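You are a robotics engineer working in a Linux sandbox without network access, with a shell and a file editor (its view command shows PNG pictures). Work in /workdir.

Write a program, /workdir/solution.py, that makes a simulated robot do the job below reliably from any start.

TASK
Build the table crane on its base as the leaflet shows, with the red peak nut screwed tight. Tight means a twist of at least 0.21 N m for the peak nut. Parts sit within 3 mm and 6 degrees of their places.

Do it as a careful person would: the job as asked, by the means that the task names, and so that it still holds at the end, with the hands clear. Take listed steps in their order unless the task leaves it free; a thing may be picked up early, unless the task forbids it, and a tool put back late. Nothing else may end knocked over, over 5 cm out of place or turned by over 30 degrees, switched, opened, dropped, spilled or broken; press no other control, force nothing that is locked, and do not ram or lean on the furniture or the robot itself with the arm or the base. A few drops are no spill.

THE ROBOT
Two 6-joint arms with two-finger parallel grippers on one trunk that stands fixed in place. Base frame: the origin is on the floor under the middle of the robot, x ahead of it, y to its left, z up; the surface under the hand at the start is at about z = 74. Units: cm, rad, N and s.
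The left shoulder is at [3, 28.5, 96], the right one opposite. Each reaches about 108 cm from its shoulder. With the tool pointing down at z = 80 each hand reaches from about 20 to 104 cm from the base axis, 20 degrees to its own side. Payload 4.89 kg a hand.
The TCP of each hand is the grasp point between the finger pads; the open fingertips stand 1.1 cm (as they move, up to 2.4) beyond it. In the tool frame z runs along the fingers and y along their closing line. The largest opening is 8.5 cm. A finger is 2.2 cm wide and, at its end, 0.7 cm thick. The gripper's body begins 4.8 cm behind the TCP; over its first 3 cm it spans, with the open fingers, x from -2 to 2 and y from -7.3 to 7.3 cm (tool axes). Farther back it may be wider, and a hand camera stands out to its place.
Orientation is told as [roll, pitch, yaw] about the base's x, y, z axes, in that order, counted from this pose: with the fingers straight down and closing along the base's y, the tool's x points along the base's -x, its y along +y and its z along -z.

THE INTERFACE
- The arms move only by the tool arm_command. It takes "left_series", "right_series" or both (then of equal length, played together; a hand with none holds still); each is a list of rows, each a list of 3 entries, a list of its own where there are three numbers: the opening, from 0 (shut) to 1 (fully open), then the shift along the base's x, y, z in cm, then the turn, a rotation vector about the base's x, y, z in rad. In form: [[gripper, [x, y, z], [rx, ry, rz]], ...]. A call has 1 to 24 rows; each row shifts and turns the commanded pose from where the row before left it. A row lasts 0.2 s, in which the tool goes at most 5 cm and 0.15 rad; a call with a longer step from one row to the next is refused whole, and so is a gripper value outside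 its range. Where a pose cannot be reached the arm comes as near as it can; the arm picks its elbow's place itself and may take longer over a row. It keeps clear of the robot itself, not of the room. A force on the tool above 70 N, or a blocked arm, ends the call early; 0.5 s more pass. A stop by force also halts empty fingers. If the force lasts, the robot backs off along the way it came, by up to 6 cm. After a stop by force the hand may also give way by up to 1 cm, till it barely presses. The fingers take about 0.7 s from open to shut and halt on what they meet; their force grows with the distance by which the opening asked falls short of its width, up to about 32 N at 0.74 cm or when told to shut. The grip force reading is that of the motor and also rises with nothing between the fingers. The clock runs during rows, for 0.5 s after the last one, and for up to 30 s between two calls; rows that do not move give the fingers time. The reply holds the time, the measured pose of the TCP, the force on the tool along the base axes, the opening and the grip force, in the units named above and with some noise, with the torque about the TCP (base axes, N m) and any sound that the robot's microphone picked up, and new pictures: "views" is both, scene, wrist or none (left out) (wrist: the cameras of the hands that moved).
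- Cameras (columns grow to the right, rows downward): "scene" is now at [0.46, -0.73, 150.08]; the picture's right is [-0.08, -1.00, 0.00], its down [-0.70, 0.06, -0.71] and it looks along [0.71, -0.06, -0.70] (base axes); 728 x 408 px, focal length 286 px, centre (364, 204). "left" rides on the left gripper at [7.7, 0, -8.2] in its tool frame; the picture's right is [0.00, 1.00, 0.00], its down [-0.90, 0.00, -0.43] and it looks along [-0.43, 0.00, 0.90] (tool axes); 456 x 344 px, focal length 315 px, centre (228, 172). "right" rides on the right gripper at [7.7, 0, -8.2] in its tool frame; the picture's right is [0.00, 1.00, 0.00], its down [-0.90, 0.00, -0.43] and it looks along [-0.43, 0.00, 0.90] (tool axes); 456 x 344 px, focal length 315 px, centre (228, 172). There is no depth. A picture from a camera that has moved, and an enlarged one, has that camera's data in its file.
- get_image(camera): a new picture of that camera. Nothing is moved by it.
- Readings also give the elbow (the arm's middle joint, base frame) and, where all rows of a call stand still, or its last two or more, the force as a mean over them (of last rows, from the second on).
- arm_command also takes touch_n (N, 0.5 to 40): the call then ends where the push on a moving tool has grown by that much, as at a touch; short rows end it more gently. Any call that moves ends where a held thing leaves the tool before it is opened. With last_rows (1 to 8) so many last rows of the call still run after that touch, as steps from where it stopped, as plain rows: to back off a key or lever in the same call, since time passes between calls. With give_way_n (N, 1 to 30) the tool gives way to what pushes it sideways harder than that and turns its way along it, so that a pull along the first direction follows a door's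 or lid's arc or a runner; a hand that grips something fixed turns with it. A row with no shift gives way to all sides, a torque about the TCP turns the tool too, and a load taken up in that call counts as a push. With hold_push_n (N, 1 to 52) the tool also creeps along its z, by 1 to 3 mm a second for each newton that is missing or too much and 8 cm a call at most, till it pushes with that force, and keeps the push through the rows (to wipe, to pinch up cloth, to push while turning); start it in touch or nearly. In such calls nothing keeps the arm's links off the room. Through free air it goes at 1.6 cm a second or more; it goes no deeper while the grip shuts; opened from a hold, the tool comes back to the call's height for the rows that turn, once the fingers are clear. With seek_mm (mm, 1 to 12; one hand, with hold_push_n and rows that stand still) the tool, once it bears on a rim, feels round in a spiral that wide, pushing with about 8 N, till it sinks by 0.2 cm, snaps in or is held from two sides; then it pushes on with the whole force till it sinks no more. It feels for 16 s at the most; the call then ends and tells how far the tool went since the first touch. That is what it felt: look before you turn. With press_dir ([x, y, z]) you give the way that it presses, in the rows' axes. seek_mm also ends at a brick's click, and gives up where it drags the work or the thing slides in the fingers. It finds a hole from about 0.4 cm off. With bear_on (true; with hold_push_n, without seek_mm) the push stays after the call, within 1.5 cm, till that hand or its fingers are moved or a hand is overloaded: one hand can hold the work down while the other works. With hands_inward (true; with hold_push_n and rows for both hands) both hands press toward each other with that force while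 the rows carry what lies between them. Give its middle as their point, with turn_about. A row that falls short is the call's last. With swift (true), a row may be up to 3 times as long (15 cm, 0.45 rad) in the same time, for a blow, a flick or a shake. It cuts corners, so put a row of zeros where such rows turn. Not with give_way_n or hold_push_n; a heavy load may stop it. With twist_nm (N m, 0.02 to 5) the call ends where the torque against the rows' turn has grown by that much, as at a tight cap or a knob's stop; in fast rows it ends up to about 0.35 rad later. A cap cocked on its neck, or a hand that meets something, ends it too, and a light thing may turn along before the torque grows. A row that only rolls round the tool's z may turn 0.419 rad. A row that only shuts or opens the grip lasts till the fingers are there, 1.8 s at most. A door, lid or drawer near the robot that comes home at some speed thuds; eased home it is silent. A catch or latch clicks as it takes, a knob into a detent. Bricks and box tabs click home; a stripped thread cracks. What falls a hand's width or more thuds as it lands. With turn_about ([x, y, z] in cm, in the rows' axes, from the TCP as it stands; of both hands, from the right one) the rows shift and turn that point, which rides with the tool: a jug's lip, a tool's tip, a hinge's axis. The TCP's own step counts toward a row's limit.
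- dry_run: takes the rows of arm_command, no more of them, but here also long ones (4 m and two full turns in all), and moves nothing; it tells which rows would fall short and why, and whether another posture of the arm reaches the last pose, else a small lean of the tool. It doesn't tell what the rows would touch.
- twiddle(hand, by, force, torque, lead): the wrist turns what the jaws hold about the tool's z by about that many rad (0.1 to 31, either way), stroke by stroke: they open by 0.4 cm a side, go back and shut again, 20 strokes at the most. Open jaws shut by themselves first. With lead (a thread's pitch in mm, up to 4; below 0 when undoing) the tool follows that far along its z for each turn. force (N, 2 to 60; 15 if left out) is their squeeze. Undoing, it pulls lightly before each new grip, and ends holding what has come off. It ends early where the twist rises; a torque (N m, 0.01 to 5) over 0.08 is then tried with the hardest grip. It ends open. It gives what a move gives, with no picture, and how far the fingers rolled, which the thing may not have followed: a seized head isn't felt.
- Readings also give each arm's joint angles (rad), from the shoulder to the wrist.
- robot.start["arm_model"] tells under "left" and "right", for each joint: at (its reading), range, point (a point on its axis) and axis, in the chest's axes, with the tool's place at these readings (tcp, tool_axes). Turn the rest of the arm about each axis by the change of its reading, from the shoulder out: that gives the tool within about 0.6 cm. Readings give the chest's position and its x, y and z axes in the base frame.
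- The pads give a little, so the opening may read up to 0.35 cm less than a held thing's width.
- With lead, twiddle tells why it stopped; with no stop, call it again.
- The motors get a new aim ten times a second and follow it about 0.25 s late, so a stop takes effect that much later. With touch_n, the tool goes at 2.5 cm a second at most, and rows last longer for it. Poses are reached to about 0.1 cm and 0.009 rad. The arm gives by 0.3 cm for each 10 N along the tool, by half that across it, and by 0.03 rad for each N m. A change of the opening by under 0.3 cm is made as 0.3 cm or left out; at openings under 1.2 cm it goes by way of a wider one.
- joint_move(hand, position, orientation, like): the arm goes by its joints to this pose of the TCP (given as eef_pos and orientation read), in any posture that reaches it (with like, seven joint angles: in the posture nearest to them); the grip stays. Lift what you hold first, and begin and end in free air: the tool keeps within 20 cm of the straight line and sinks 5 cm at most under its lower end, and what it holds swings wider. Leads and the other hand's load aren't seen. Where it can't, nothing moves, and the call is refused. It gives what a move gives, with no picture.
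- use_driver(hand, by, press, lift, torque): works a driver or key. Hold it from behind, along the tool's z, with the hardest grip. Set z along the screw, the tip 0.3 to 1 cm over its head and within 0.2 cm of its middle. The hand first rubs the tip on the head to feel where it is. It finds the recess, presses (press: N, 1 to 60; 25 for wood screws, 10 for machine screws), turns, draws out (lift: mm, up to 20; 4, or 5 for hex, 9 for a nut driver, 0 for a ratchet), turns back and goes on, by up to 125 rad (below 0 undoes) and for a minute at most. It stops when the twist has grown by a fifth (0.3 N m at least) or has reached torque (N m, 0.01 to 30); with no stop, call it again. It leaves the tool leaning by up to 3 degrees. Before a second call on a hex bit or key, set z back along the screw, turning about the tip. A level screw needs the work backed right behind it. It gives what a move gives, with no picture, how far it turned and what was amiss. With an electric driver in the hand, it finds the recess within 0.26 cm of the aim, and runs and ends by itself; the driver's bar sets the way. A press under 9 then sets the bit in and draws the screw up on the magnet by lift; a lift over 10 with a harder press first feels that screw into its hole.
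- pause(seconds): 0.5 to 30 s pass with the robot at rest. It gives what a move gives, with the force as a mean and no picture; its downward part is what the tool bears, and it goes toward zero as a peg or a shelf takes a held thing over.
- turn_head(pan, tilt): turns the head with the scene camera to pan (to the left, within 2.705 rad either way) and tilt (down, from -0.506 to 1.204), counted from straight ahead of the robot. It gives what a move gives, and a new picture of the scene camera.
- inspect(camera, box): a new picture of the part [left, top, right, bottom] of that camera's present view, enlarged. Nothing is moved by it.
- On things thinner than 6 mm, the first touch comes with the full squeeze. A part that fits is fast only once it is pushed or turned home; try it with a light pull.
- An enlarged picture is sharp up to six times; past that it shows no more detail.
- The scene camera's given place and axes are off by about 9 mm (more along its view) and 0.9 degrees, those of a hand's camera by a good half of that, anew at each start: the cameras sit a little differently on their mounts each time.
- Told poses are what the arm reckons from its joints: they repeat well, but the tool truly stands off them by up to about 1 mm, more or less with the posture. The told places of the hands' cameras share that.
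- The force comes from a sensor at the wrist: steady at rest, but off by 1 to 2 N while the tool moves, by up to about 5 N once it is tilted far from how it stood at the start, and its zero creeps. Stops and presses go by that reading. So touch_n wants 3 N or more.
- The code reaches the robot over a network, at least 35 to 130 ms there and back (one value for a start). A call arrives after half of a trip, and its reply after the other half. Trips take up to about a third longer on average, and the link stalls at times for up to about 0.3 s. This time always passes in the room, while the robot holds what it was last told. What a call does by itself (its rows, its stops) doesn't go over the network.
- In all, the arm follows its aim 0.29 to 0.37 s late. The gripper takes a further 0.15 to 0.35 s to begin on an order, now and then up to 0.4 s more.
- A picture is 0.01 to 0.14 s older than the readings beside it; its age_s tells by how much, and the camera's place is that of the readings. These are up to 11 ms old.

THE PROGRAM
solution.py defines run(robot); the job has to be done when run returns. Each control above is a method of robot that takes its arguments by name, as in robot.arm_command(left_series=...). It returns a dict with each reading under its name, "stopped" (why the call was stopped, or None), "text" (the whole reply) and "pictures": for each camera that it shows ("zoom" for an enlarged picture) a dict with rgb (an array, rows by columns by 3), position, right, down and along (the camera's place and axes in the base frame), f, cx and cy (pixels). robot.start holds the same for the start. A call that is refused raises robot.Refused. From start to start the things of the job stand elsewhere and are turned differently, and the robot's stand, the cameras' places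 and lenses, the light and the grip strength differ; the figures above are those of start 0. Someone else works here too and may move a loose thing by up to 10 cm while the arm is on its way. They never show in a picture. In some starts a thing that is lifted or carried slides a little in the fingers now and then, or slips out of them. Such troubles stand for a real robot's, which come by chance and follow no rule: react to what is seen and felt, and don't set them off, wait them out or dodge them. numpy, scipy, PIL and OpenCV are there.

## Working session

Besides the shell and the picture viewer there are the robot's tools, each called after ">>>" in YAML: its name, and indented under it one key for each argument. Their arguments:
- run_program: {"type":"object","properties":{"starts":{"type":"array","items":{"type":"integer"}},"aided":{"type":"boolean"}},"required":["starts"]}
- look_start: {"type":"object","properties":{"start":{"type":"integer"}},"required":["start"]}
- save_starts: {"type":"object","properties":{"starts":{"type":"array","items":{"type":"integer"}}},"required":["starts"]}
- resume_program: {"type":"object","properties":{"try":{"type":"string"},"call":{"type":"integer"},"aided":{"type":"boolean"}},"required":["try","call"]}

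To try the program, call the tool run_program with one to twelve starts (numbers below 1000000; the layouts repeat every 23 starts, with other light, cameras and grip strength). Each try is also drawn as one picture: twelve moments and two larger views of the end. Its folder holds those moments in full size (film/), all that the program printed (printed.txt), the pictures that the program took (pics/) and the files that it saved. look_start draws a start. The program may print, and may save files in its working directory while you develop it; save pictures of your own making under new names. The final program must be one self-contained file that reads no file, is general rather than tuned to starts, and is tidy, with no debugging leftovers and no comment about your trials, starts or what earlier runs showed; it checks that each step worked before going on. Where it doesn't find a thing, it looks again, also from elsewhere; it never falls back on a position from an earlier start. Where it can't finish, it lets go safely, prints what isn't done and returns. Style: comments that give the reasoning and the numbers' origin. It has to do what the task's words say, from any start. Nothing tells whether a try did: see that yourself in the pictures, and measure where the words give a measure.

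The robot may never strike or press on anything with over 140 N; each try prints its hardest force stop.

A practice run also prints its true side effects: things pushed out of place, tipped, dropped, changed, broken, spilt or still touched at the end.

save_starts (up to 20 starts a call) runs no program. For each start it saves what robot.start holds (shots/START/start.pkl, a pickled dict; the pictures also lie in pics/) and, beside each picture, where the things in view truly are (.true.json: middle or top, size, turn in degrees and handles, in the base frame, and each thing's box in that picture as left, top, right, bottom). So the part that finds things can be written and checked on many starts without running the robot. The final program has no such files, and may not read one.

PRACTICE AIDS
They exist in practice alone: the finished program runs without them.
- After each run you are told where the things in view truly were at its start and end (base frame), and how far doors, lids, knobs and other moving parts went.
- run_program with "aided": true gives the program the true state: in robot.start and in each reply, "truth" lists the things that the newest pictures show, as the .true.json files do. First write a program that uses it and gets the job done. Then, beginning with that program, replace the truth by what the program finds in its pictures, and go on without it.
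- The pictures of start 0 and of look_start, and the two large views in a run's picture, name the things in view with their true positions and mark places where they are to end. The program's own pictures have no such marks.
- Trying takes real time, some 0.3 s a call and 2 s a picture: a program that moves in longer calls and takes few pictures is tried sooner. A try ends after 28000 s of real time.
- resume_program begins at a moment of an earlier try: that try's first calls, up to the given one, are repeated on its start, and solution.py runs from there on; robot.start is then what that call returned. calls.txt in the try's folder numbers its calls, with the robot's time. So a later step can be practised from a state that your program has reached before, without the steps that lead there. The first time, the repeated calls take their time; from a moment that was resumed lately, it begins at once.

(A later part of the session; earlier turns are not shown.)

```bash
cd /workdir && cat src/j_build.py
```

```text
# ----------------------------------------------------------------- building

GENTLE = 30        # slows a straight move to 0.8 cm a second, so that a touch stops it within 0.2 cm
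PITCH_MM = 1.25    # of the nut's thread, from how far it sinks in a turn
TORQUE = .27       # the task asks for 0.21 N m; the reading is off by up to 0.03
PATIENCE = 70      # the pieces of work and weighted troubles allowed for one step; picking up a fallen part takes about 5


class Builder:
    def __init__(self, robot):
        self.robot = robot
        self.hands = [Hand(robot, side) for side in ('left', 'right')]
        self.world = World(74.)
        self.watcher = Watcher(self.world, self.hands)
        self.planner = Planner(self.world, self.hands)
        self.tight = False
        self.aim = np.eye(4)    # the tool pose at which a hand was last to take or seat a part
        self.unsure_at = None   # a point round which the table needs a new look
        self.crane_unsure = False

    def build(self):
        """Does the next thing that needs doing, until all is done or one step has taken too much."""
        world, effort = self.world, collections.Counter()
        while True:
            number = len(world.crane)
            if effort[number] > PATIENCE:
                raise Stuck('step %d went wrong too often' % number)
            if self.tight and number <= NUT:
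                raise Stuck('the tower has fallen with the jib screwed on')
            try:
                if not number:
                    self.watcher.get_bearings(.4 * math.sin(effort[0]))
                    self.unsure_at = world.crane[0].middle if self.watcher.missing() else None
                elif self.work():
                    return
            except (Trouble, self.robot.Refused) as trouble:
                print('Step %d: %s.' % (number, trouble))
                effort[number] += getattr(trouble, 'weight', Trouble.weight)
                self.take_stock(trouble)
            effort[number] += 1

    def take_stock(self, trouble):
        """Notes what a trouble means for the steps that follow."""
        tool = self.watcher.active.tool
        if isinstance(trouble, Dropped):
            self.forget(trouble.thing)
            # The hand stops up to 7 cm beyond where the part left it.
            self.crane_unsure = any(length((part.middle - self.unsure_at)[:2]) < part.shape.radius + 8 for part in self.world.crane[1:])
        elif not isinstance(trouble, Changed):
            self.planner.failed.append(self.aim)
        if self.unsure_at is None:
            self.unsure_at = (self.aim if apart(self.aim, tool)[0] < 15 else tool)[:3, 3]

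    def forget(self, thing):
        self.unsure_at = thing.middle
        self.world.things = self.world.others(thing)

    def work(self):
        """Does one piece of work.  Gives whether the crane is finished."""
        world, watcher = self.world, self.watcher
        if watcher.active.holds:
            self.put_down(watcher.active, self.planner.way_down(watcher.active))
        elif self.crane_unsure:
            self.crane_unsure = False
            watcher.audit()
        elif self.unsure_at is not None:
            point, self.unsure_at = self.unsure_at, None
            watcher.look_round(point)
        elif len(world.crane) > NUT and not self.tight:
            self.tighten()
            self.square_up()
        elif not world.step:
            self.square_up()
            return True
        elif not any(world.adopt(thing) for thing in world.loose()):
            self.carry(self.planner.next_move())
        return False

    def carry(self, move):
        note('move', move.hand.side, move.thing.shape.name, move.final, move.cost, move.grip.pitch / DEG, tilts(move.pick) / DEG, 'pinch' * (move.place is None))
        self.take(move)
        if move.thing is self.world.crane[0]:
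            self.slide(move.hand, move.place[:3, 3] - move.pick[:3, 3])
        elif move.final:
            self.put_in(move.hand, move.place)
        elif move.place is not None:
            self.put_down(move.hand, move.place)

    def take(self, move):
        """Looks at a part from close by, goes round it, grips it and checks the grip's width."""
        world, watcher, hand, thing, grip = self.world, self.watcher, move.hand, move.thing, move.grip
        name, planned, self.aim = thing.shape.name, thing.pose, move.pick
        watcher.go(hand, watcher.vantage(hand, move.pick, grip.open, thing, apply(move.pick, [[0, 0, 1]])[0], (6, 9)), grip.open)
        views = [hand.look()]
        if watcher.refit(thing, views) is False and not thing.vague:
            self.lose(thing)
            raise Changed('the %s is no longer where it was' % name)
        if watcher.strike_missing(views, thing):
            raise Changed('a part beside the %s is no longer where it was' % name)
        pick = thing.pose @ inverse(planned) @ move.pick
        if not self.suits(hand, pick, grip.open, world.others(thing)):
            raise Trouble('the %s lies otherwise than planned' % name)
        self.go_round(hand, pick, name)
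        hand.set_gap(0)
        note('gap', hand.gap, grip.width)
        # The gap tells a part's width to within 0.06 cm; the cab's and the counterweights' sides differ by only 0.2.
        error = abs(hand.gap - grip.width)
        twins = [T for T in (thing.pose @ thing.shape.lookalikes)[1:]
                 if abs(np.ptp(apply(T, thing.shape.corners) @ pick[:3, 1]) - hand.gap) < error - .06]
        if hand.gap > EMPTY and (move.place is None or error < .35 and not (twins and error > .13)):
            hand.holds, hand.width, hand.origin = thing, hand.gap, hand.tool
            # The closing pads centre the part and square it to themselves; the rest of what the hand missed its aim by remains.
            miss = inverse(pick) @ hand.tool
            miss = pose(miss[:3, 3] * [1, 0, 1], turn(turn_vector(miss[:3, :3]) * [0, 1, 0]))
            hand.grip = inverse(thing.pose) @ hand.tool if move.place is None else grip.tool @ miss
            return
        hand.set_gap(max(grip.open, hand.gap + 2 * SLACK))
        hand.straight(backed(hand.tool, LIFT))
        if twins and error < .5:
            sights = watcher.sights(views, thing)
            thing.pose = world.lay(thing.shape, max(twins, key=lambda T: judge(thing.shape, T, sights)[0])).pose
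        else:
            self.lose(thing)
        raise Trouble('the %s is not as wide between the fingers as it should be' % name)

    def lose(self, thing):
        """Has a part looked for anew."""
        if thing in self.world.crane:
            self.crane_unsure = True
        else:
            self.forget(thing)

    def go_round(self, hand, tool, name):
        """Lowers the open fingers round a part, ready to stop at a touch."""
        above = backed(tool, LIFT)
        way = find_way(self.world, hand.arm, hand.tool, above, hand.gap, self.world.things)
        # Feeling for a touch makes the hand slow, so a long way is gone without.
        if not way or len(way) > 1:
            self.watcher.go(hand, above)
            way = []
        stopped = hand.follow(way + [line(above if way else hand.tool, tool)], touch_n=5)
        note('at pick', stopped, hand.tool[:3, 3] - tool[:3, 3])
        if apart(hand.tool, tool)[0] > .3:
            hand.straight(backed(hand.tool, LIFT))
            raise Trouble('the hand did not get round the %s: %s' % (name, stopped))

    def suits(self, hand, T, gap, things):
        """Whether a hand can take up a pose, to within the models' doubt."""
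        return hand.arm.spare(T[None])[0] > .1 and self.world.hand_room(hand.arm, T[None], gap, things)[0] > -.05

    def let_go(self, hand):
        hand.holds = None
        hand.set_gap(hand.width + 2 * SLACK)

    def look_back(self, hand, thing):
        """Draws the open hand away from a part and looks at it."""
        gap = hand.opening * FULL_GAP
        self.watcher.go(hand, self.watcher.vantage(hand, hand.tool, gap, thing, thing.middle, (6, 9)), lift=LIFT)
        return hand.look()

    def check_grip(self, hand, view):
        """Measures how the part sits in the fingers, where it may have slid or turned.  Gives whether that was clear."""
        watcher, thing = self.watcher, hand.holds
        sights = watcher.sights([view], thing)
        for last in (False, True):
            score, T = find_in_hand(thing.shape, thing.pose, sights)
            distance, angle = apart(T, thing.pose)
            change = inverse(hand.tool) @ T @ hand.grip
            note('in hand', thing.shape.name, score, change[:3, 3], turn_vector(change[:3, :3]) / DEG, hand.gap)
            if last or score > GOOD and distance + 2 * angle < .18:
                break
            # Edges behind the part can feign a slide, so a second view with another background has to bear it out.
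            watcher.go(hand, watcher.backdrop(hand), lift=LIFT)
            sights[0].view = copy.copy(view)
            sights[0].view.tool = hand.tool
            sights = watcher.sights([hand.look()], thing) + sights
        if score > GOOD:
            thing.pose, hand.grip = T, inverse(T) @ hand.tool
        return score > GOOD

    def put_down(self, hand, place):
        """Sets the held part on the table, with the tool about at place."""
        world, watcher, thing = self.world, self.watcher, hand.holds
        goal, self.aim = place @ inverse(hand.grip), place
        watcher.go(hand, shifted(place, LIFT * UP), lift=LIFT)
        view = hand.look()
        if watcher.strike_missing([view], thing):
            self.unsure_at = place[:3, 3]
        clear = self.check_grip(hand, view)
        # A part that has turned in the fingers is levelled again, as far as the hand has room.
        if self.suits(hand, goal @ hand.grip, hand.width + 2 * SLACK, world.others(thing)):
            place = goal @ hand.grip
        if sum(apart(hand.tool, shifted(place, LIFT * UP))) > .3:
            watcher.go(hand, shifted(place, LIFT * UP))
        stopped = hand.straight(shifted(place, -.6 * UP), GENTLE / 1.5, touch_n=3)
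        note('down', stopped, hand.tool[:3, 3] - place[:3, 3])
        if clear and thing.bottom > Thing(thing.shape, goal).bottom + .8:
            hand.straight(shifted(hand.tool, LIFT * UP))
            world.spots = world.spots[np.linalg.norm(world.spots - thing.middle[:2], axis=1) > 8]
            raise Changed('something is in the way where the %s was to be set down' % thing.shape.name)
        self.let_go(hand)
        laid = world.lay(thing.shape, thing.pose)
        thing.pose, thing.resting, thing.vague = laid.pose, laid.resting, False
        if not watcher.refit(thing, [self.look_back(hand, thing)]) or not thing.resting:
            self.forget(thing)

    def slide(self, hand, shift):
        """Slides the gripped base over the table."""
        base, before = hand.holds, self.world.crane[0].pose
        try:
            hand.straight(shifted(hand.tool, shift), 8)
        except Dropped:
            print('The base has slipped out of the fingers.')
        self.let_go(hand)
        after, base.pose = upright(base.pose, self.world.table), before
        self.world.shift(base, after)
        self.crane_unsure = not self.watcher.check_built(base, self.watcher.sights([self.look_back(hand, base)], base))

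    def put_in(self, hand, place):
        """Takes the held part to its place on the crane, seats it, lets go and checks that it sits."""
        world, watcher, thing, step = self.world, self.watcher, hand.holds, self.world.step
        below, clear, lift, self.aim = world.crane[step.on], step.depth + .7, LIFT, place
        # Of the part's poses that are alike, the one that will match its seat is kept.
        hand.grip = inverse(thing.shape.likest(inverse(hand.grip), inverse(place) @ world.place))
        thing.pose = hand.tool @ inverse(hand.grip)

        def goal(height=0.):
            return shifted(world.place @ hand.grip, height * UP)

        # The chamfers take up about 0.15 cm.  After a miss the hand feels round by that much: most of all along the pads,
        # where the part's place in the fingers is known least well.
        for along, across in ((0, 0), (.15, 0), (-.15, 0), (0, .12), (0, -.12), (.3, 0), (-.3, 0)):
            above = watcher.vantage(hand, goal(clear - LIFT), hand.gap, below, world.place[:3, 3], (LIFT + 1, LIFT + 4))
            watcher.go(hand, above, lift=lift)
            sights, lift = [], 0
            for last in (False, True):
                view = hand.look()
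                sights += watcher.sights([view], below)
                seen = watcher.check_built(below, sights)
                if seen is False or last and seen is None and below is world.crane[0]:
                    self.crane_unsure = True
                    raise Changed('the %s is not where it was' % below.shape.name)
                gauge = last and not step.push and Gauge(world, view)
                hidden = last and world.blocks_view(hand.tool[None], world.others(thing))[0]
                if not hidden and not self.check_grip(hand, view):
                    raise Trouble('it is not clear how the %s sits in the fingers' % step.name)
                if not all(self.suits(hand, goal(h), hand.width + gap, world.others(thing)) for h, gap in ((0, 0), (0, SLACK), (clear, 0))):
                    raise Trouble('as the %s sits in the fingers, the hand has no room at its place' % step.name)
                y = goal()[:3, 1]
                tool = shifted(goal(), along * unit(np.cross(y, UP)) + across * y)
                watcher.go(hand, shifted(tool, clear * UP))
            note('above', hand.tool[:3, 3] - tool[:3, 3])
            if self.ease_in(hand, step, tool, gauge) if gauge else self.push_in(hand, step, tool):
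                break
            # A tower that has tipped is let back slowly.
            hand.straight(shifted(hand.tool, UP), GENTLE)
            hand.straight(shifted(tool, clear * UP), 4)
        else:
            raise Trouble('the %s does not go in' % step.name)
        self.let_go(hand)
        thing.pose = shifted(world.place, THREAD * UP * (step.name == 'nut'))
        if step.name != 'nut':
            self.check_seated(hand, thing, below)
        if not world.adopt(thing):
            raise Trouble('the %s does not sit in its place' % step.name)

    def push_in(self, hand, step, tool):
        """Lowers the held part until the tool is at this pose or meets the step's force.  Gives whether it went all the way."""
        # The arm gives by 0.3 cm for each 10 N, so it aims that much lower, and by 0.2 cm more for the doubt in height.
        end = THREAD * (step.name == 'nut')
        stopped = hand.straight(shifted(tool, (end - .2 - .03 * step.push) * UP), GENTLE, touch_n=step.push)
        note('push', stopped, hand.tool[:3, 3] - tool[:3, 3], hand.force)
        return hand.tool[2, 3] - tool[2, 3] < end + SEATED

    def ease_in(self, hand, step, tool, gauge):
        """Lowers a part to just above its seat.  Gives whether it went in.

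        Beside the tower's axis the crane's top tips before the wrist feels a push.  So the part stops 0.35 cm past each
        point where it could catch, and the camera has to show that the top hasn't given way by nearly as much.
        """
        # The hook's swivel meets the hole 3.65 cm above the seat.  Its plug may press the long jib all the way without harm.
        hook, most = step.name == 'hook', min(.22, gauge.lever * 4 * DEG)
        for height in (3.3, .05) if hook else (step.depth - .35, .15):
            stopped = hand.straight(shifted(tool, height * UP), GENTLE, touch_n=3)
            shift = gauge.read(hand.look())
            note('ease', height, stopped, hand.tool[:3, 3] - tool[:3, 3], hand.force)
            if hook and height < 1 and not stopped and shift is not None and -shift[2] > most:
                # The jib ducks under 0.1 N, too little for the plug's chamfer to work.  Led round in a shrinking spiral,
                # the plug passes over the hole, and the jib rises round it.
                t = np.linspace(0, 1, 23)
                spiral = apply(spin(6 * math.pi * t), [.25 * gauge.outward])[:, 0] * (1 - t[:, None])
                stopped = hand.rows([(shift, np.zeros(3)) for shift in np.diff(spiral, axis=0, prepend=0, append=0)], touch_n=3)
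                shift = gauge.read(hand.look())
                note('spiral', stopped, hand.tool[:3, 3] - tool[:3, 3])
            if stopped or shift is None or -shift[2] > most:
                return False
            # Where the part has pushed the top aside, the hand takes that back, or the tower would rock when let go.
            tool = shifted(tool, -shift * [1, 1, 0] * (length(shift[:2]) > .08))
        if length(shift) > .1:
            hand.straight(shifted(hand.tool, -shift), GENTLE)
        return True

    def check_seated(self, hand, thing, below):
        """Looks how a part that was just let go sits; in doubt, again from both sides."""
        world, watcher, pushed = self.world, self.watcher, self.world.step.push
        views = [self.look_back(hand, thing)]
        # A part that was only eased in may lean in its pocket, which hardly shows along the jib.
        if not pushed:
            views += watcher.look_along(hand, thing.middle, world.place[:3, 1])
        for last, doubt, reaches in ((False, [.1, .1, .3, .03, .03, .05], (.3, .15, .1)), (True, LEANING / 3, (1, .7, .5, .3, .15, .1))):
            watcher.check_built(below, watcher.sights(views, below))
            sights = watcher.sights(views, thing)
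            T = fit(thing.shape, world.place, sights, doubt, reaches)
            score, seen = judge(thing.shape, T, sights, True)
            rival = (0, T) if pushed else find_leaning(thing.shape, world.place, sights)
            note('rival', score, rival[0], lean(rival[1]) / DEG)
            if rival[0] > score + .05:
                score, T = rival
            change = inverse(world.place) @ T
            note('seated', thing.shape.name, score, seen, change[:3, 3], turn_vector(change[:3, :3]) / DEG)
            if last or score > GOOD + .1 and world.sits(thing.shape, T):
                break
            views += watcher.look_at(hand, thing.middle, 22, (1.3, .3), (-1.3, .3))
        thing.pose, thing.resting = T, False
        if score < GOOD:
            self.forget(thing)
            self.crane_unsure = True
            raise Changed('the %s is not to be seen in its place' % thing.shape.name)

    def reach_nut(self):
        """Brings open fingers round the nut's ring from straight above."""
        world, watcher, (jib, nut) = self.world, self.watcher, self.world.crane[JIB:NUT + 1]
        options = self.planner.options(nut.shape, nut.pose, world.others(nut), LIFT, .01)
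        own = np.array([grip.cost for grip in nut.shape.grips])
        hand = min(self.hands, key=lambda h: (options[h][0] + own).min() - (h is watcher.active))
        k = (options[hand][0] + own).argmin()
        if np.isinf(options[hand][0][k]):
            raise Stuck('no hand reaches the nut')
        self.aim, grip, before = options[hand][1][k], nut.shape.grips[k], nut.pose
        watcher.go(hand, shifted(self.aim, 5 * UP), grip.open)
        if watcher.check_built(jib, watcher.sights([hand.look()], jib)) is False:
            self.crane_unsure = True
            raise Changed('the jib is not where it was')
        self.go_round(hand, shifted(self.aim, (nut.pose - before)[:3, 3] * [1, 1, 0]), 'nut')
        hand.width = grip.width
        return hand

    def tighten(self):
        """Screws the nut down until the twist rises, and checks that it is then on its seat."""
        world, watcher, hand = self.world, self.watcher, self.watcher.active
        jib, nut = world.crane[JIB:NUT + 1]
        if length(hand.tool[:3, 3] - nut.middle) > 2 or tilts(hand.tool) > 3 * DEG:
            hand = self.reach_nut()
        above_nut = hand.tool[2, 3] - nut.pose[2, 3]
        # The thread takes about 38 rad.  The wrist drifts as it twiddles, so it is centred again every 9 rad.
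        for _ in range(7):
            hand.straight(pose(nut.pose[:3, 3] + above_nut * UP, swing(hand.tool[:3, 2], -UP) @ hand.tool[:3, :3]), 4)
            reply = hand.read(self.robot.twiddle(hand=hand.side, by=9., lead=PITCH_MM, torque=TORQUE))
            hand.opening = hand.gap / FULL_GAP
            views, seat_z = [hand.look()], seat(STEPS[NUT - 1], jib.pose)[2, 3]
            nut.pose = upright(nut.pose, max(nut.pose[2, 3] - reply['fingers rolled'] * PITCH_MM / 20 / math.pi, seat_z))
            if watcher.check_built(nut, watcher.sights(views, nut)) is False:
                world.crane = world.crane[:NUT]
                self.forget(nut)
                raise Changed('the nut is not on its stud')
            height = nut.pose[2, 3] - seat_z
            note('twiddle', reply['stopped'], reply['fingers rolled'], height, reply[hand.side + '_torque'], hand.tool[:3, 3] - nut.pose[:3, 3])
            if 'torque' in (reply['stopped'] or ''):
                self.tight = height < SEATED
                if self.tight:
                    nut.pose = seat(STEPS[NUT - 1], jib.pose)
                    break
                # It binds above its seat, so it is eased by a quarter turn to let it settle.
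                hand.read(self.robot.twiddle(hand=hand.side, by=-1.5))
        hand.straight(shifted(hand.tool, LIFT * UP))
        if not self.tight:
            raise Stuck('the nut does not get tight')

    def square_up(self):
        """Checks the crane and turns the jib back in line with the base.  Tightening twists the tower by the play of its joints."""
        world, (base, jib) = self.world, (self.world.crane[0], self.world.crane[JIB])
        for last in (False, False, True):
            self.watcher.audit()
            twist = heading(inverse(base.pose) @ jib.pose)
            note('twist', twist / DEG, (inverse(base.pose) @ jib.pose)[:3, 3], turn_vector((inverse(base.pose) @ jib.pose)[:3, :3]) / DEG)
            # 0.9 degrees are under 3 mm at the jib's tip.
            if abs(twist) < .9 * DEG or last:
                return
            hand = self.reach_nut()
            hand.set_gap(0)
            # The twist limit is far under what would undo the nut.
            stopped = hand.straight(turned_about(hand.tool, jib.pose[:3, 3], turn(-twist * UP)), 8, twist_nm=.1)
            note('turned', stopped)
            self.let_go(hand)
            hand.straight(shifted(hand.tool, LIFT * UP))
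            deck = world.crane[JIB - 1]
            world.shift(deck, turned_about(deck.pose, jib.pose[:3, 3], turn(-twist * UP)))

    def withdraw(self):
        """Sets down what is in the fingers, at worst where the hand is, and takes the hands away from the table."""
        hand = self.watcher.active
        for last in (False, False, True):
            try:
                if hand.holds and last:
                    hand.straight(shifted(hand.tool, (self.world.table - hand.holds.bottom) * UP), 10, touch_n=3)
                    self.let_go(hand)
                elif hand.holds:
                    self.put_down(hand, self.planner.way_down(hand))
                self.watcher.go(hand, hand.rest, lift=LIFT)
                return
            except (Trouble, self.robot.Refused) as trouble:
                print('Drawing back: %s.' % trouble)


def run(robot):
    builder = Builder(robot)
    try:
        builder.build()
        print('The crane is built and its nut is tight.')
    except Trouble as trouble:
        left = [step.name for step in STEPS[max(len(builder.world.crane) - 1, 0):]]
        print('Gave up: %s. Not built in: %s. The nut is %s.'
              % (trouble, ', '.join(left) or 'nothing', 'tight' if builder.tight else 'not tight'))
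    builder.withdraw()
```

```bash
cd /workdir && cat src/i_watch.py
```

```text
# ------------------------------------------------------- moving and watching

# Tool poses for a survey by the left hand, as (x, y, z, inward tilt); the right hand's are their mirror images.
# From 33 cm up each picture covers 55 x 40 cm of the table, and together they cover all that the hands reach.
SURVEY = [(64, 36, 34, 12 * DEG), (80, 36, 32, 0), (76, 6, 32, 0), (64, 6, 34, 12 * DEG)]


class Watcher:
    """Moves the hands, one at a time, and keeps the picture of the world up to date."""

    def __init__(self, world, hands):
        self.world, self.hands = world, hands
        self.active = hands[0]

    def go(self, hand, T, gap=None, lift=0.):
        """Moves a hand to T on a free way, which begins straight up by lift.  The other hand goes to its rest first."""
        for other in self.hands:
            if other is not hand and apart(other.tool, other.rest)[0] > 3:
                self.travel(other, other.rest)
        # The fingers open on the way, if they have room for that from its start.
        if gap and self.world.hand_room(hand.arm, hand.tool[None], gap, self.world.things)[0] > .5:
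            hand.opening = gap / FULL_GAP
        self.travel(hand, T, lift)
        if gap and hand.opening != gap / FULL_GAP:
            hand.set_gap(gap)

    def travel(self, hand, T, lift=0.):
        world, things, load = self.world, self.world.others(hand.holds), hand.load
        # A part that is taken off a pin or out of a hole has to come up all the way first.
        while hand.holds and 0 < lift < 6 and world.room(apply(shifted(hand.tool, lift * UP), load[:, :3])[None], load[:, 3], things)[0] < 0:
            lift += 1
        start = shifted(hand.tool, lift * UP) if hand.holds else backed(hand.tool, lift)
        legs = find_way(world, hand.arm, start, T, max(hand.gap, hand.opening * FULL_GAP), things, load)
        if legs is None:
            raise Trouble('the %s hand has no free way' % hand.side)
        self.active = hand
        stopped = hand.follow([line(hand.tool, start)] * (lift > 0) + legs)
        if stopped or apart(hand.tool, T)[0] > 1:
            raise Trouble('the %s hand was held up on its way: %s' % (hand.side, stopped))

    def outlooks(self, hand, point, distance):
        """The free tool poses from which a hand's camera sees a point at a distance."""
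        world, arm = self.world, hand.arm
        leans = [(0, 0)] + list(itertools.product(np.array([15, 30, 45]) * DEG, np.arange(8) * 45 * DEG))
        leans = [(math.sin(t) * math.cos(a), math.sin(t) * math.sin(a), -math.cos(t)) for t, a in leans]
        z, rolls = np.repeat(leans, 13, 0), np.tile(np.linspace(-2.7, 2.7, 13), len(leans))
        tools = arm.tools(point - 10 * z, z, rolls)
        # A little above the picture's middle the fingers hide nothing.
        tools[:, :3, 3] = point - tools[:, :3, :3] @ apply(hand.mount, distance * unit([[0, -.08, 1]]))[0]
        tools = tools[(arm.spare(tools) > 1) & (tools[:, 2, 3] > world.table + LOOSE_HEIGHT + 4)]
        return tools[world.hand_room(arm, tools, FULL_GAP, world.things) > 2] if len(tools) else tools

    def look_at(self, hand, point, distance, *stances):
        """Views of a point from a distance.  Each stance is a wrist roll and an outward tilt; the hand comes as near to it as it can."""
        tools, views = self.outlooks(hand, point, distance), []
        for roll, tilt in stances if len(tools) else ():
            wanted = math.sin(tilt) * unit((point - hand.arm.root) * [1, 1, 0]) - math.cos(tilt) * UP
            wanted = hand.arm.tools(point[None], wanted[None], np.array([roll]))[0]
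            self.go(hand, min(tools, key=lambda T: apart(T, wanted)[1]), FULL_GAP)
            views.append(hand.look())
        return views

    def look_along(self, hand, point, axis):
        """A close view of a point within about 45 degrees of a level axis, with as small a turn of the hand as will do."""
        tools = self.outlooks(hand, point, 20)
        if not len(tools):
            return []
        self.go(hand, max(tools, key=lambda T: min(abs(unit((T @ hand.mount)[:3, 3] - point) @ axis), .7) - .15 * apart(T, hand.tool)[1]), FULL_GAP)
        return [hand.look()]

    def backdrop(self, hand):
        """A tool pose near the present one, from which the least is seen behind the held part."""
        world, things = self.world, self.world.others(hand.holds)
        tools = shifted(hand.tool, grid((0, -8, 8), (0, -8, 8), (4, 9)))
        tools = tools[(hand.arm.spare(tools) > LEAST_SPARE) & (tools[:, 0, 3] >= min(hand.tool[0, 3], world.spots[:, 0].min()))
                      & (world.hand_room(hand.arm, tools, hand.gap, things, hand.load) > WAY_ROOM)]
        # The line of sight past the part, which widens as the part's outline does.
        far = np.arange(1.3, 4, .1)
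        behind = CAMERA + np.outer(far, apply(inverse(hand.grip), hand.holds.shape.middle[None])[0] - CAMERA)
        return max(tools, key=lambda T: world.room(apply(T, behind)[None], 1.5 * far, things, -99)[0] - .1 * apart(T, hand.tool)[0],
                   default=shifted(hand.tool, LIFT * UP))

    def survey(self, hand, yaw=0.):
        """Views of a hand's half of the table."""
        views = []
        for x, y, z, tilt in SURVEY:
            at = [x, y if hand.side == 'left' else -y, self.world.table + z]
            T = pose(at, turn([0, tilt, 0]) @ turn(yaw * UP) @ FINGERS_DOWN)
            if self.world.hand_room(hand.arm, T[None], FULL_GAP, self.world.things)[0] > 2:
                self.go(hand, T, FULL_GAP)
                views.append(hand.look())
        return views

    def vantage(self, hand, T, gap, thing, point, heights):
        """A tool pose near T, raised by one of the heights, from which a thing's edges round a point show well."""
        world = self.world
        shifts = grid((-6, -3, 0, 3, 6), (-6, -3, 0, 3, 6), heights)
        shifts = shifts[np.argsort(np.linalg.norm(shifts - heights[0] * UP, axis=1), kind='stable')]
        tools = shifted(T, shifts)
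        tools = tools[hand.arm.spare(tools) > LEAST_SPARE]
        if len(tools):
            tools = tools[world.hand_room(hand.arm, tools, gap, world.others(hand.holds), hand.load) > .8]
        best, most = shifted(T, min(heights[0], LIFT) * UP), -1
        for rank, tool in enumerate(tools[:25]):
            held = [Thing(hand.holds.shape, tool @ inverse(hand.grip))] if hand.holds else []
            marks = Marks(Sight(View(hand, tool, gap), world.others(thing, hand.holds) + held), thing.shape, thing.pose)
            hidden = held and world.blocks_view(tool[None], world.others(hand.holds))[0]
            # Edges count by their length and nearness to the point, and have to run both ways in the picture.
            weights = marks.lengths / (1 + (np.linalg.norm(apply(thing.pose, marks.points) - point, axis=1) / 5) ** 4)
            merit = min(np.linalg.eigvalsh(marks.normals.T * weights @ marks.normals)[0] / 90, 1) - .015 * rank - .5 * bool(hidden)
            if merit > most:
                best, most = tool, merit
            if most > .985 - .015 * rank:
                break
        return best

    def sights(self, views, *apart_from):
        return [Sight(view, self.world.others(*apart_from)) for view in views]

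    def nearer_first(self, point):
        """The hands in the order in which they are asked to look at a point.  Changing hands takes time."""
        return sorted(self.hands, key=lambda hand: length(hand.arm.root - point) - 25 * (hand is self.active))

    def get_bearings(self, yaw):
        """Surveys the table with the hands turned by yaw, calibrates the cameras on the base and finds the parts."""
        world = self.world
        world.things = []
        views = [view for hand in self.hands for view in self.survey(hand, yaw)]
        self.place_leaflet(views)
        for view in views[::-1]:
            self.locate('base', [view], GOOD + .1)
        if not world.all('base'):
            raise Trouble('the base is nowhere to be seen')
        base = world.all('base')[0]
        seen_at = {hand: self.calibrate(hand, base, views) for hand in self.hands[::-1]}
        one, other = seen_at.values()
        if apart(one, other)[0] > .7:
            raise Changed('the hands see the base at different places')
        # Each arm's told poses are off by about 1 mm; the mean of the two is taken as true.
        base.pose = pose((one + other)[:3, 3] / 2, one[:3, :3])
        world.table = base.pose[2, 3]
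        for hand in self.hands:
            hand.offset = base.pose[:3, 3] - seen_at[hand][:3, 3]
            hand.tool = shifted(hand.tool, hand.offset)
        for view in views:
            view.tool = shifted(view.tool, view.hand.offset)
        # Only the stripe tells the front from the back, and a single view may have had it hidden.
        sights = self.sights(views, base)
        base.pose = max((base.pose, base.pose @ spin(math.pi)), key=lambda T: judge(base.shape, T, sights)[0])
        world.begin(base)
        self.place_leaflet(views)
        for name in self.missing() + ['stand']:
            self.locate(name, views, GOOD + .1)
        # Parts are set down at least 9 cm from the table's edge.
        inner = (table_inset(self.sights(views), world.table) > 9) & (np.abs(CELLS - [70, 0]) < [21, 45]).all(2)
        world.spots = CELLS[::4, ::4][inner[::4, ::4]]

    def place_leaflet(self, views):
        world = self.world
        T = find_leaflet([Sight(view, []) for view in views], world.table)
        if T is not None:
            world.things = world.others(*world.all('leaflet')) + [Thing(world.kit['leaflet'], T)]

    def calibrate(self, hand, base, views):
        """Finds how a camera truly sits on its hand, from new views of the base.  Gives the base's pose as this hand sees it."""
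        told, start, sights, poses = hand.mount, upright(base.pose), [], []
        near = np.linalg.norm(CELLS - base.middle[:2], axis=2) < 9
        # Rolled and tilted views tell the camera's shift from its turn, and both from the table's height.
        for distance, *stance in ((30, 0, 0), (24, 1.5, 0), (24, 0, .6), (24, -1.5, 0), (34, .8, .3), (34, -.8, .3)):
            for view in self.look_at(hand, base.middle, distance, stance) if len(sights) < 4 else ():
                views.append(view)
                sight = Sight(view, [])
                score, T = max(search(base.shape, [sight], start[2, 3], near), key=first, default=(0, None))
                if score > GOOD:
                    T = min(T, T @ spin(math.pi), key=lambda T: apart(T, start)[1])
                    sights.append(sight)
                    poses.append(fit(base.shape, T, [sight], [1, 1, 1, .02, .02, .1]))

        def adopt(y):
            hand.mount = told @ pose(y[:3], turn(y[3:6]))
            return nudged(start, np.r_[y[6:9], 0, 0, y[9]], start[:3, 3])

        def misses(y):
            T = adopt(y)
            return np.concatenate([m.misses(T) for m in marks])

        if len(sights) >= 3:
            # The mount is told to within about 0.5 cm and 0.5 degrees.
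            x, doubt = np.zeros(10), np.array([.7, .7, .7, .015, .015, .015, 2, 2, 1, .1])
            # First each view's edges are matched by its own fit, then by the one that all share.
            for blurs in ((20, 4, 1), (.6,), (.6,), (.6,)):
                marks = [Marks(sight, base.shape, T).match(.12) for sight, T in zip(sights, poses)]
                for blur in blurs:
                    for m in marks:
                        m.blur = blur
                    x = settle(misses, np.concatenate([m.weights for m in marks]) * blur ** 2, x, doubt)
                poses = [adopt(x)] * len(sights)
            scores = [max(judge(base.shape, T, [sight])[0] for T in (poses[0], poses[0] @ spin(math.pi))) for sight in sights]
            note('calibrated', hand.side, x, scores)
            if sum(score > GOOD + .1 for score in scores) >= 3:
                return poses[0]
        hand.mount = told
        raise Trouble("the %s hand's views of the base do not agree" % hand.side)

    def refit(self, thing, views):
        """Brings a loose thing's pose up to date.  Gives whether the views show it there, or None if they don't show enough."""
        shape, sights = thing.shape, self.sights(views, thing)
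        if judge(shape, thing.pose, sights)[1] < .3:
            return None
        doubt, found = LAID if thing.resting else LEANING / 8, []
        # A fair score may still come from a pose that is 0.5 cm off, so short of a high one the search is widened.
        for reaches, by_colour in (((), False), ((1, .7, .5), False), ((1.5, 1, .5), True)):
            T = fit(shape, fit(shape, thing.pose, sights, doubt, reaches, by_colour=by_colour), sights, doubt, (.3, .15, .1))
            found.append((judge(shape, T, sights, not thing.resting)[0] - .03 * len(found), T))
            note('refit', shape.name, found[-1][0], apart(T, thing.pose))
            if found[-1][0] > SURE:
                break
        score, T = max(found, key=first)
        if score > GOOD + .05:
            self.world.shift(thing, T)
        return score > GOOD + .05

    def check_built(self, part, sights, turns=(0,)):
        """Brings the pose of a part of the crane up to date.  Gives whether the views show it there, or None if they leave it open."""
        world, name = self.world, part.shape.name
        level = world.foreseen(pose(world.table * UP))[world.crane.index(part)].pose[2, 3]
        # A seated part's height is known, and only the jib may hang a little askew.
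        start = part.pose if name in ('jib', 'nut') else upright(part.pose, level)
        tilt = {'base': .002, 'jib': .02}.get(name, .006)
        doubt, found = [.5, .5, .1 if name == 'nut' else .03, tilt, tilt, .1], []
        # A narrow search may lock on a neighbouring edge; a wide one has to do clearly better to count.
        for angle, reaches in itertools.product(turns, ((.3, .15, .1), (1, .6, .3, .15, .1))):
            T = fit(part.shape, start @ spin(angle), sights, doubt, reaches)
            score, seen = judge(part.shape, T, sights, True)
            found.append((score - .04 * bool(found), score, seen, T))
        _, score, seen, T = max(found, key=first)
        change = inverse(part.pose) @ T
        note('built', name, score, seen, change[:3, 3], turn_vector(change[:3, :3]) / DEG)
        if score < GOOD or seen < .2:
            return False if score < ABSENT and seen > .4 else None
        # Only base and jib are long enough to tell the poses of what is on them.
        if name in ('base', 'jib'):
            world.shift(part, T)
        part.pose = T
        return True

    def audit(self):
        """Looks at the crane; in doubt, from more sides.  A part that isn't in its place, and all after it, no longer count as built."""
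        world, base, views = self.world, self.world.crane[0], []
        top = world.crane[:JIB + 1][-1]
        for stances in (((.5, .25), (-.5, .25)), ((1.8, .1), (-1.8, .1))):
            point = np.r_[base.middle[:2], top.middle[2]]
            views += self.look_at(self.nearer_first(point)[0], point, 30, *stances)
            if not self.check_built(base, self.sights(views, base)):
                self.find_base()
            # The lower slabs are hidden under the upper ones.  The tower's joints let the jib turn by 4 degrees.
            there = {part: number < min(3, len(world.crane) - 2)
                     or self.check_built(part, self.sights(views, part), (0, -.06, .06) if number == JIB else (0,))
                     for number, part in enumerate(world.crane[1:], 1)}
            for step, part in list(zip(world.steps, world.crane[1:]))[::-1]:
                if there[part]:
                    there[world.crane[step.on]] = True
            if there.get(top, True) and False not in there.values():
                return
        for step, part in zip(world.steps, world.crane[1:]):
            if there.get(world.crane[step.on]) is False:
                there[part] = False
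        gone = [part for part in world.crane if there.get(part) is False]
        if gone:
            world.crane, world.things = world.crane[:world.crane.index(gone[0])], world.others(*gone)
            raise Changed('the %s is no longer in its place' % gone[0].shape.name)

    def find_base(self):
        """Looks for the base round where it was; it stands loose, so it may have been moved with all that is on it."""
        world, base = self.world, self.world.crane[0]
        views = self.look_at(self.nearer_first(base.middle)[0], base.middle, 42, (0, 0), (1.3, 0), (-1.3, 0))
        if self.check_built(base, self.sights(views, base)):
            return
        start, near = base.pose, np.linalg.norm(CELLS - base.middle[:2], axis=2) < 18
        found = []
        for _, T in search(base.shape, self.sights(views, *world.crane), world.table, near):
            for P in (T, T @ spin(math.pi)):
                world.shift(base, upright(P, world.table))
                found.append((judge(base.shape, base.pose, self.sights(views, base), True)[0], base.pose))
        score, T = max(found, key=first, default=(0, None))
        world.shift(base, T if score > GOOD else start)
        if not self.check_built(base, self.sights(views, base)):
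            raise Stuck('the base is nowhere to be seen')

    def strike_missing(self, views, *apart_from):
        """Forgets the loose things that the views should show and don't.  Gives whether there were any."""
        world, gone = self.world, []
        for thing in world.loose():
            if thing not in apart_from and any(view.frames(thing.middle) for view in views):
                score, seen = judge(thing.shape, thing.pose, self.sights(views, thing))
                if seen > .7 and score < GOOD and not self.refit(thing, views):
                    note('gone', thing.shape.name, thing.middle, score, seen)
                    gone.append(thing)
        world.things = world.others(*gone)
        return bool(gone)

    def missing(self):
        return [name for name in self.world.kit if name != 'stand' and len(self.world.all(name)) < COUNTS[name]]

    def open_table(self, shape, sights):
        """The cells in front of the leaflet where a part may show.  It may overhang the edge, but the floor could pass for a grey one."""
        world = self.world
        area = table_inset(sights, world.table) > (-2.5 if shape.colour in ('orange', 'red', 'yellow', 'blue') else .5)
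        for leaflet in world.all('leaflet'):
            area &= np.abs(apply(inverse(leaflet.pose), at_height(CELLS, world.table)) - [20, 0, 0])[..., :2].max(2) > 20
        return area

    def locate(self, name, views, least):
        """Adds the parts of a kind that the views show, with at least that score, lying as they usually do."""
        world, shape = self.world, self.world.kit[name]
        while len(world.all(name)) < COUNTS[name]:
            sights, best = self.sights(views), (least, None)
            for score, T in search(shape, sights, world.table, self.open_table(shape, sights)):
                if world.part_room(Thing(shape, T), world.things) > -.45:
                    best = max(best, (score, T), key=first)
                if best[0] > max(least, SURE):
                    break
            if best[1] is None:
                break
            # The table's height isn't known until the base has been measured.
            world.things.append(world.lay(shape, best[1]) if world.crane else Thing(shape, best[1]))
            note('found', name, best[0], world.things[-1].middle, lean(best[1]) / DEG, world.things[-1].resting)

    def floors(self):
        """Heights on the crane at which a fallen part may have come to rest, each with its cells."""
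        for part in self.world.crane[1:JIB + 1]:
            covered = any(length((other.middle - part.middle)[:2]) < 1 and other.shape is part.shape and other.middle[2] > part.middle[2]
                          for other in self.world.crane)
            if not covered:
                top = max(part.shape.prisms, key=lambda prism: prism[3] * prism[4])
                yield part.pose[2, 3] + top[2] + top[5], np.linalg.norm(CELLS[..., None, :] - part.balls[0][0, ::3, :2], axis=3).min(2) < 2

    def unlikely(self, shape, T):
        """What speaks against a loose part at T: it reaches into something, or nothing holds it up."""
        world, thing = self.world, self.world.lay(shape, T)
        # Holes and sockets aren't modelled, so a part in or over its place may seem to reach into the crane.
        at_place = world.step and world.step.name == shape.name and length((T - world.place)[:2, 3]) < 1.5
        room = world.part_room(thing, world.things)
        sunk = max(world.table - thing.bottom - .25, -room - .35 - at_place, 0)
        return min(.4 * sunk, .4) + (0 if thing.resting else .02 + min(.2 * max(room - .5, 0), .2))

    def guesses(self, shape, views, point):
        """Scores and poses for a missing part at the patches of its colour, those near a point first."""
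        world, sights = self.world, self.sights(views)
        unlikely = functools.partial(self.unlikely, shape)
        spots = [(spot, floor) for floor, cells in [(world.table, self.open_table(shape, sights))] + list(self.floors())
                 for spot in itertools.islice(patches(shape, sights, floor, cells), 4)]
        for spot, floor in sorted(spots, key=lambda pair: length(pair[0] - point[:2]))[:5]:
            yield search_tumbled(shape, sights, spot, floor, unlikely)
        # It may also have fallen into its place, or part of the way.
        if world.step and world.step.name == shape.name and length(point[:2] - world.place[:2, 3]) < 8:
            for height in np.arange(0, world.step.depth, .7):
                T = fit(shape, shifted(world.place, height * UP), sights, LEANING / 3)
                score, seen = judge(shape, T, sights, True)
                yield score * min(seen, 1) - .1 * (shape.name == 'slab'), T

    def track_down(self, shape, views, point, doubts):
        """Looks for a part that may lie any way.  Unless the views leave no doubt, the hand goes for a closer look.

        doubts: the scores and things for which even that wasn't clear.  Gives whether the part was found.
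        """
        world, best = self.world, (ABSENT, None)
        for score, T in self.guesses(shape, views, point):
            if score > best[0] and all(length(t.middle - Thing(shape, T).middle) > 2 for _, t in doubts if t.shape is shape):
                best = (score, T)
            if best[0] > SURE:
                break
        score, T = best
        if T is None:
            return False
        thing = world.lay(shape, T)
        note('guess', shape.name, score, thing.middle, lean(T) / DEG, thing.resting)
        if score < SURE or not thing.resting:
            world.things.append(thing)
            near = self.look_at(self.nearer_first(thing.middle)[0], thing.middle, 18 + shape.radius, (0, .3), (2, .2), (-2, .2))
            # What it fell on may have been pushed.
            self.strike_missing(near, thing)
            world.things.remove(thing)
            sights, unlikely = self.sights(near), functools.partial(self.unlikely, shape)
            T = fit(shape, T, sights, LEANING)
            score, T = max((judge(shape, T, sights, True)[0] - .05 - unlikely(T), T),
                           search_tumbled(shape, sights, thing.middle[:2], thing.middle[2] - 1.2, unlikely), key=first)
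            thing = world.lay(shape, T)
            views += near
        note('tracked', shape.name, score, thing.middle, lean(T) / DEG, thing.resting)
        if score > GOOD + .1:
            world.things.append(thing)
        else:
            doubts.append((score, thing))
        return score > GOOD + .1

    def look_round(self, point):
        """Looks what has changed round a point; while parts are missing, from more sides and all over the table."""
        world, views, doubts, hands = self.world, [], [], self.nearer_first(point)
        under = np.r_[point[:2], world.table + 1]

        def rounds():
            place = world.place[:3, 3] if world.step else world.crane[JIB].middle
            over_place = point[2] > place[2] > world.table + 5 and length(point - place) < 12
            yield (self.look_at(hands[0], place, 24, (.8, .2), (-.8, .2)) if over_place else []) \
                + self.look_at(hands[0], under, 36, (0, 0), (1.6, 0))
            yield self.look_at(hands[0], under, 40, (-1.6, 0), (0, .5))
            for hand in hands:
                yield self.survey(hand)
            for hand in hands[::-1]:
                yield self.look_at(hand, world.crane[0].middle, 30, (-1.6, 0), (1.6, 0), (2.7, 0)) + self.look_at(hand, place, 24, (0, .3))

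        for more in rounds():
            views += more
            self.strike_missing(views)
            for name in self.missing():
                while name in self.missing() and self.track_down(world.kit[name], views, point, doubts):
                    pass
            if not self.missing():
                return
        for score, thing in sorted(doubts, key=first, reverse=True):
            if score > ABSENT and thing.shape.name in self.missing():
                thing.vague = True
                world.things.append(thing)
```

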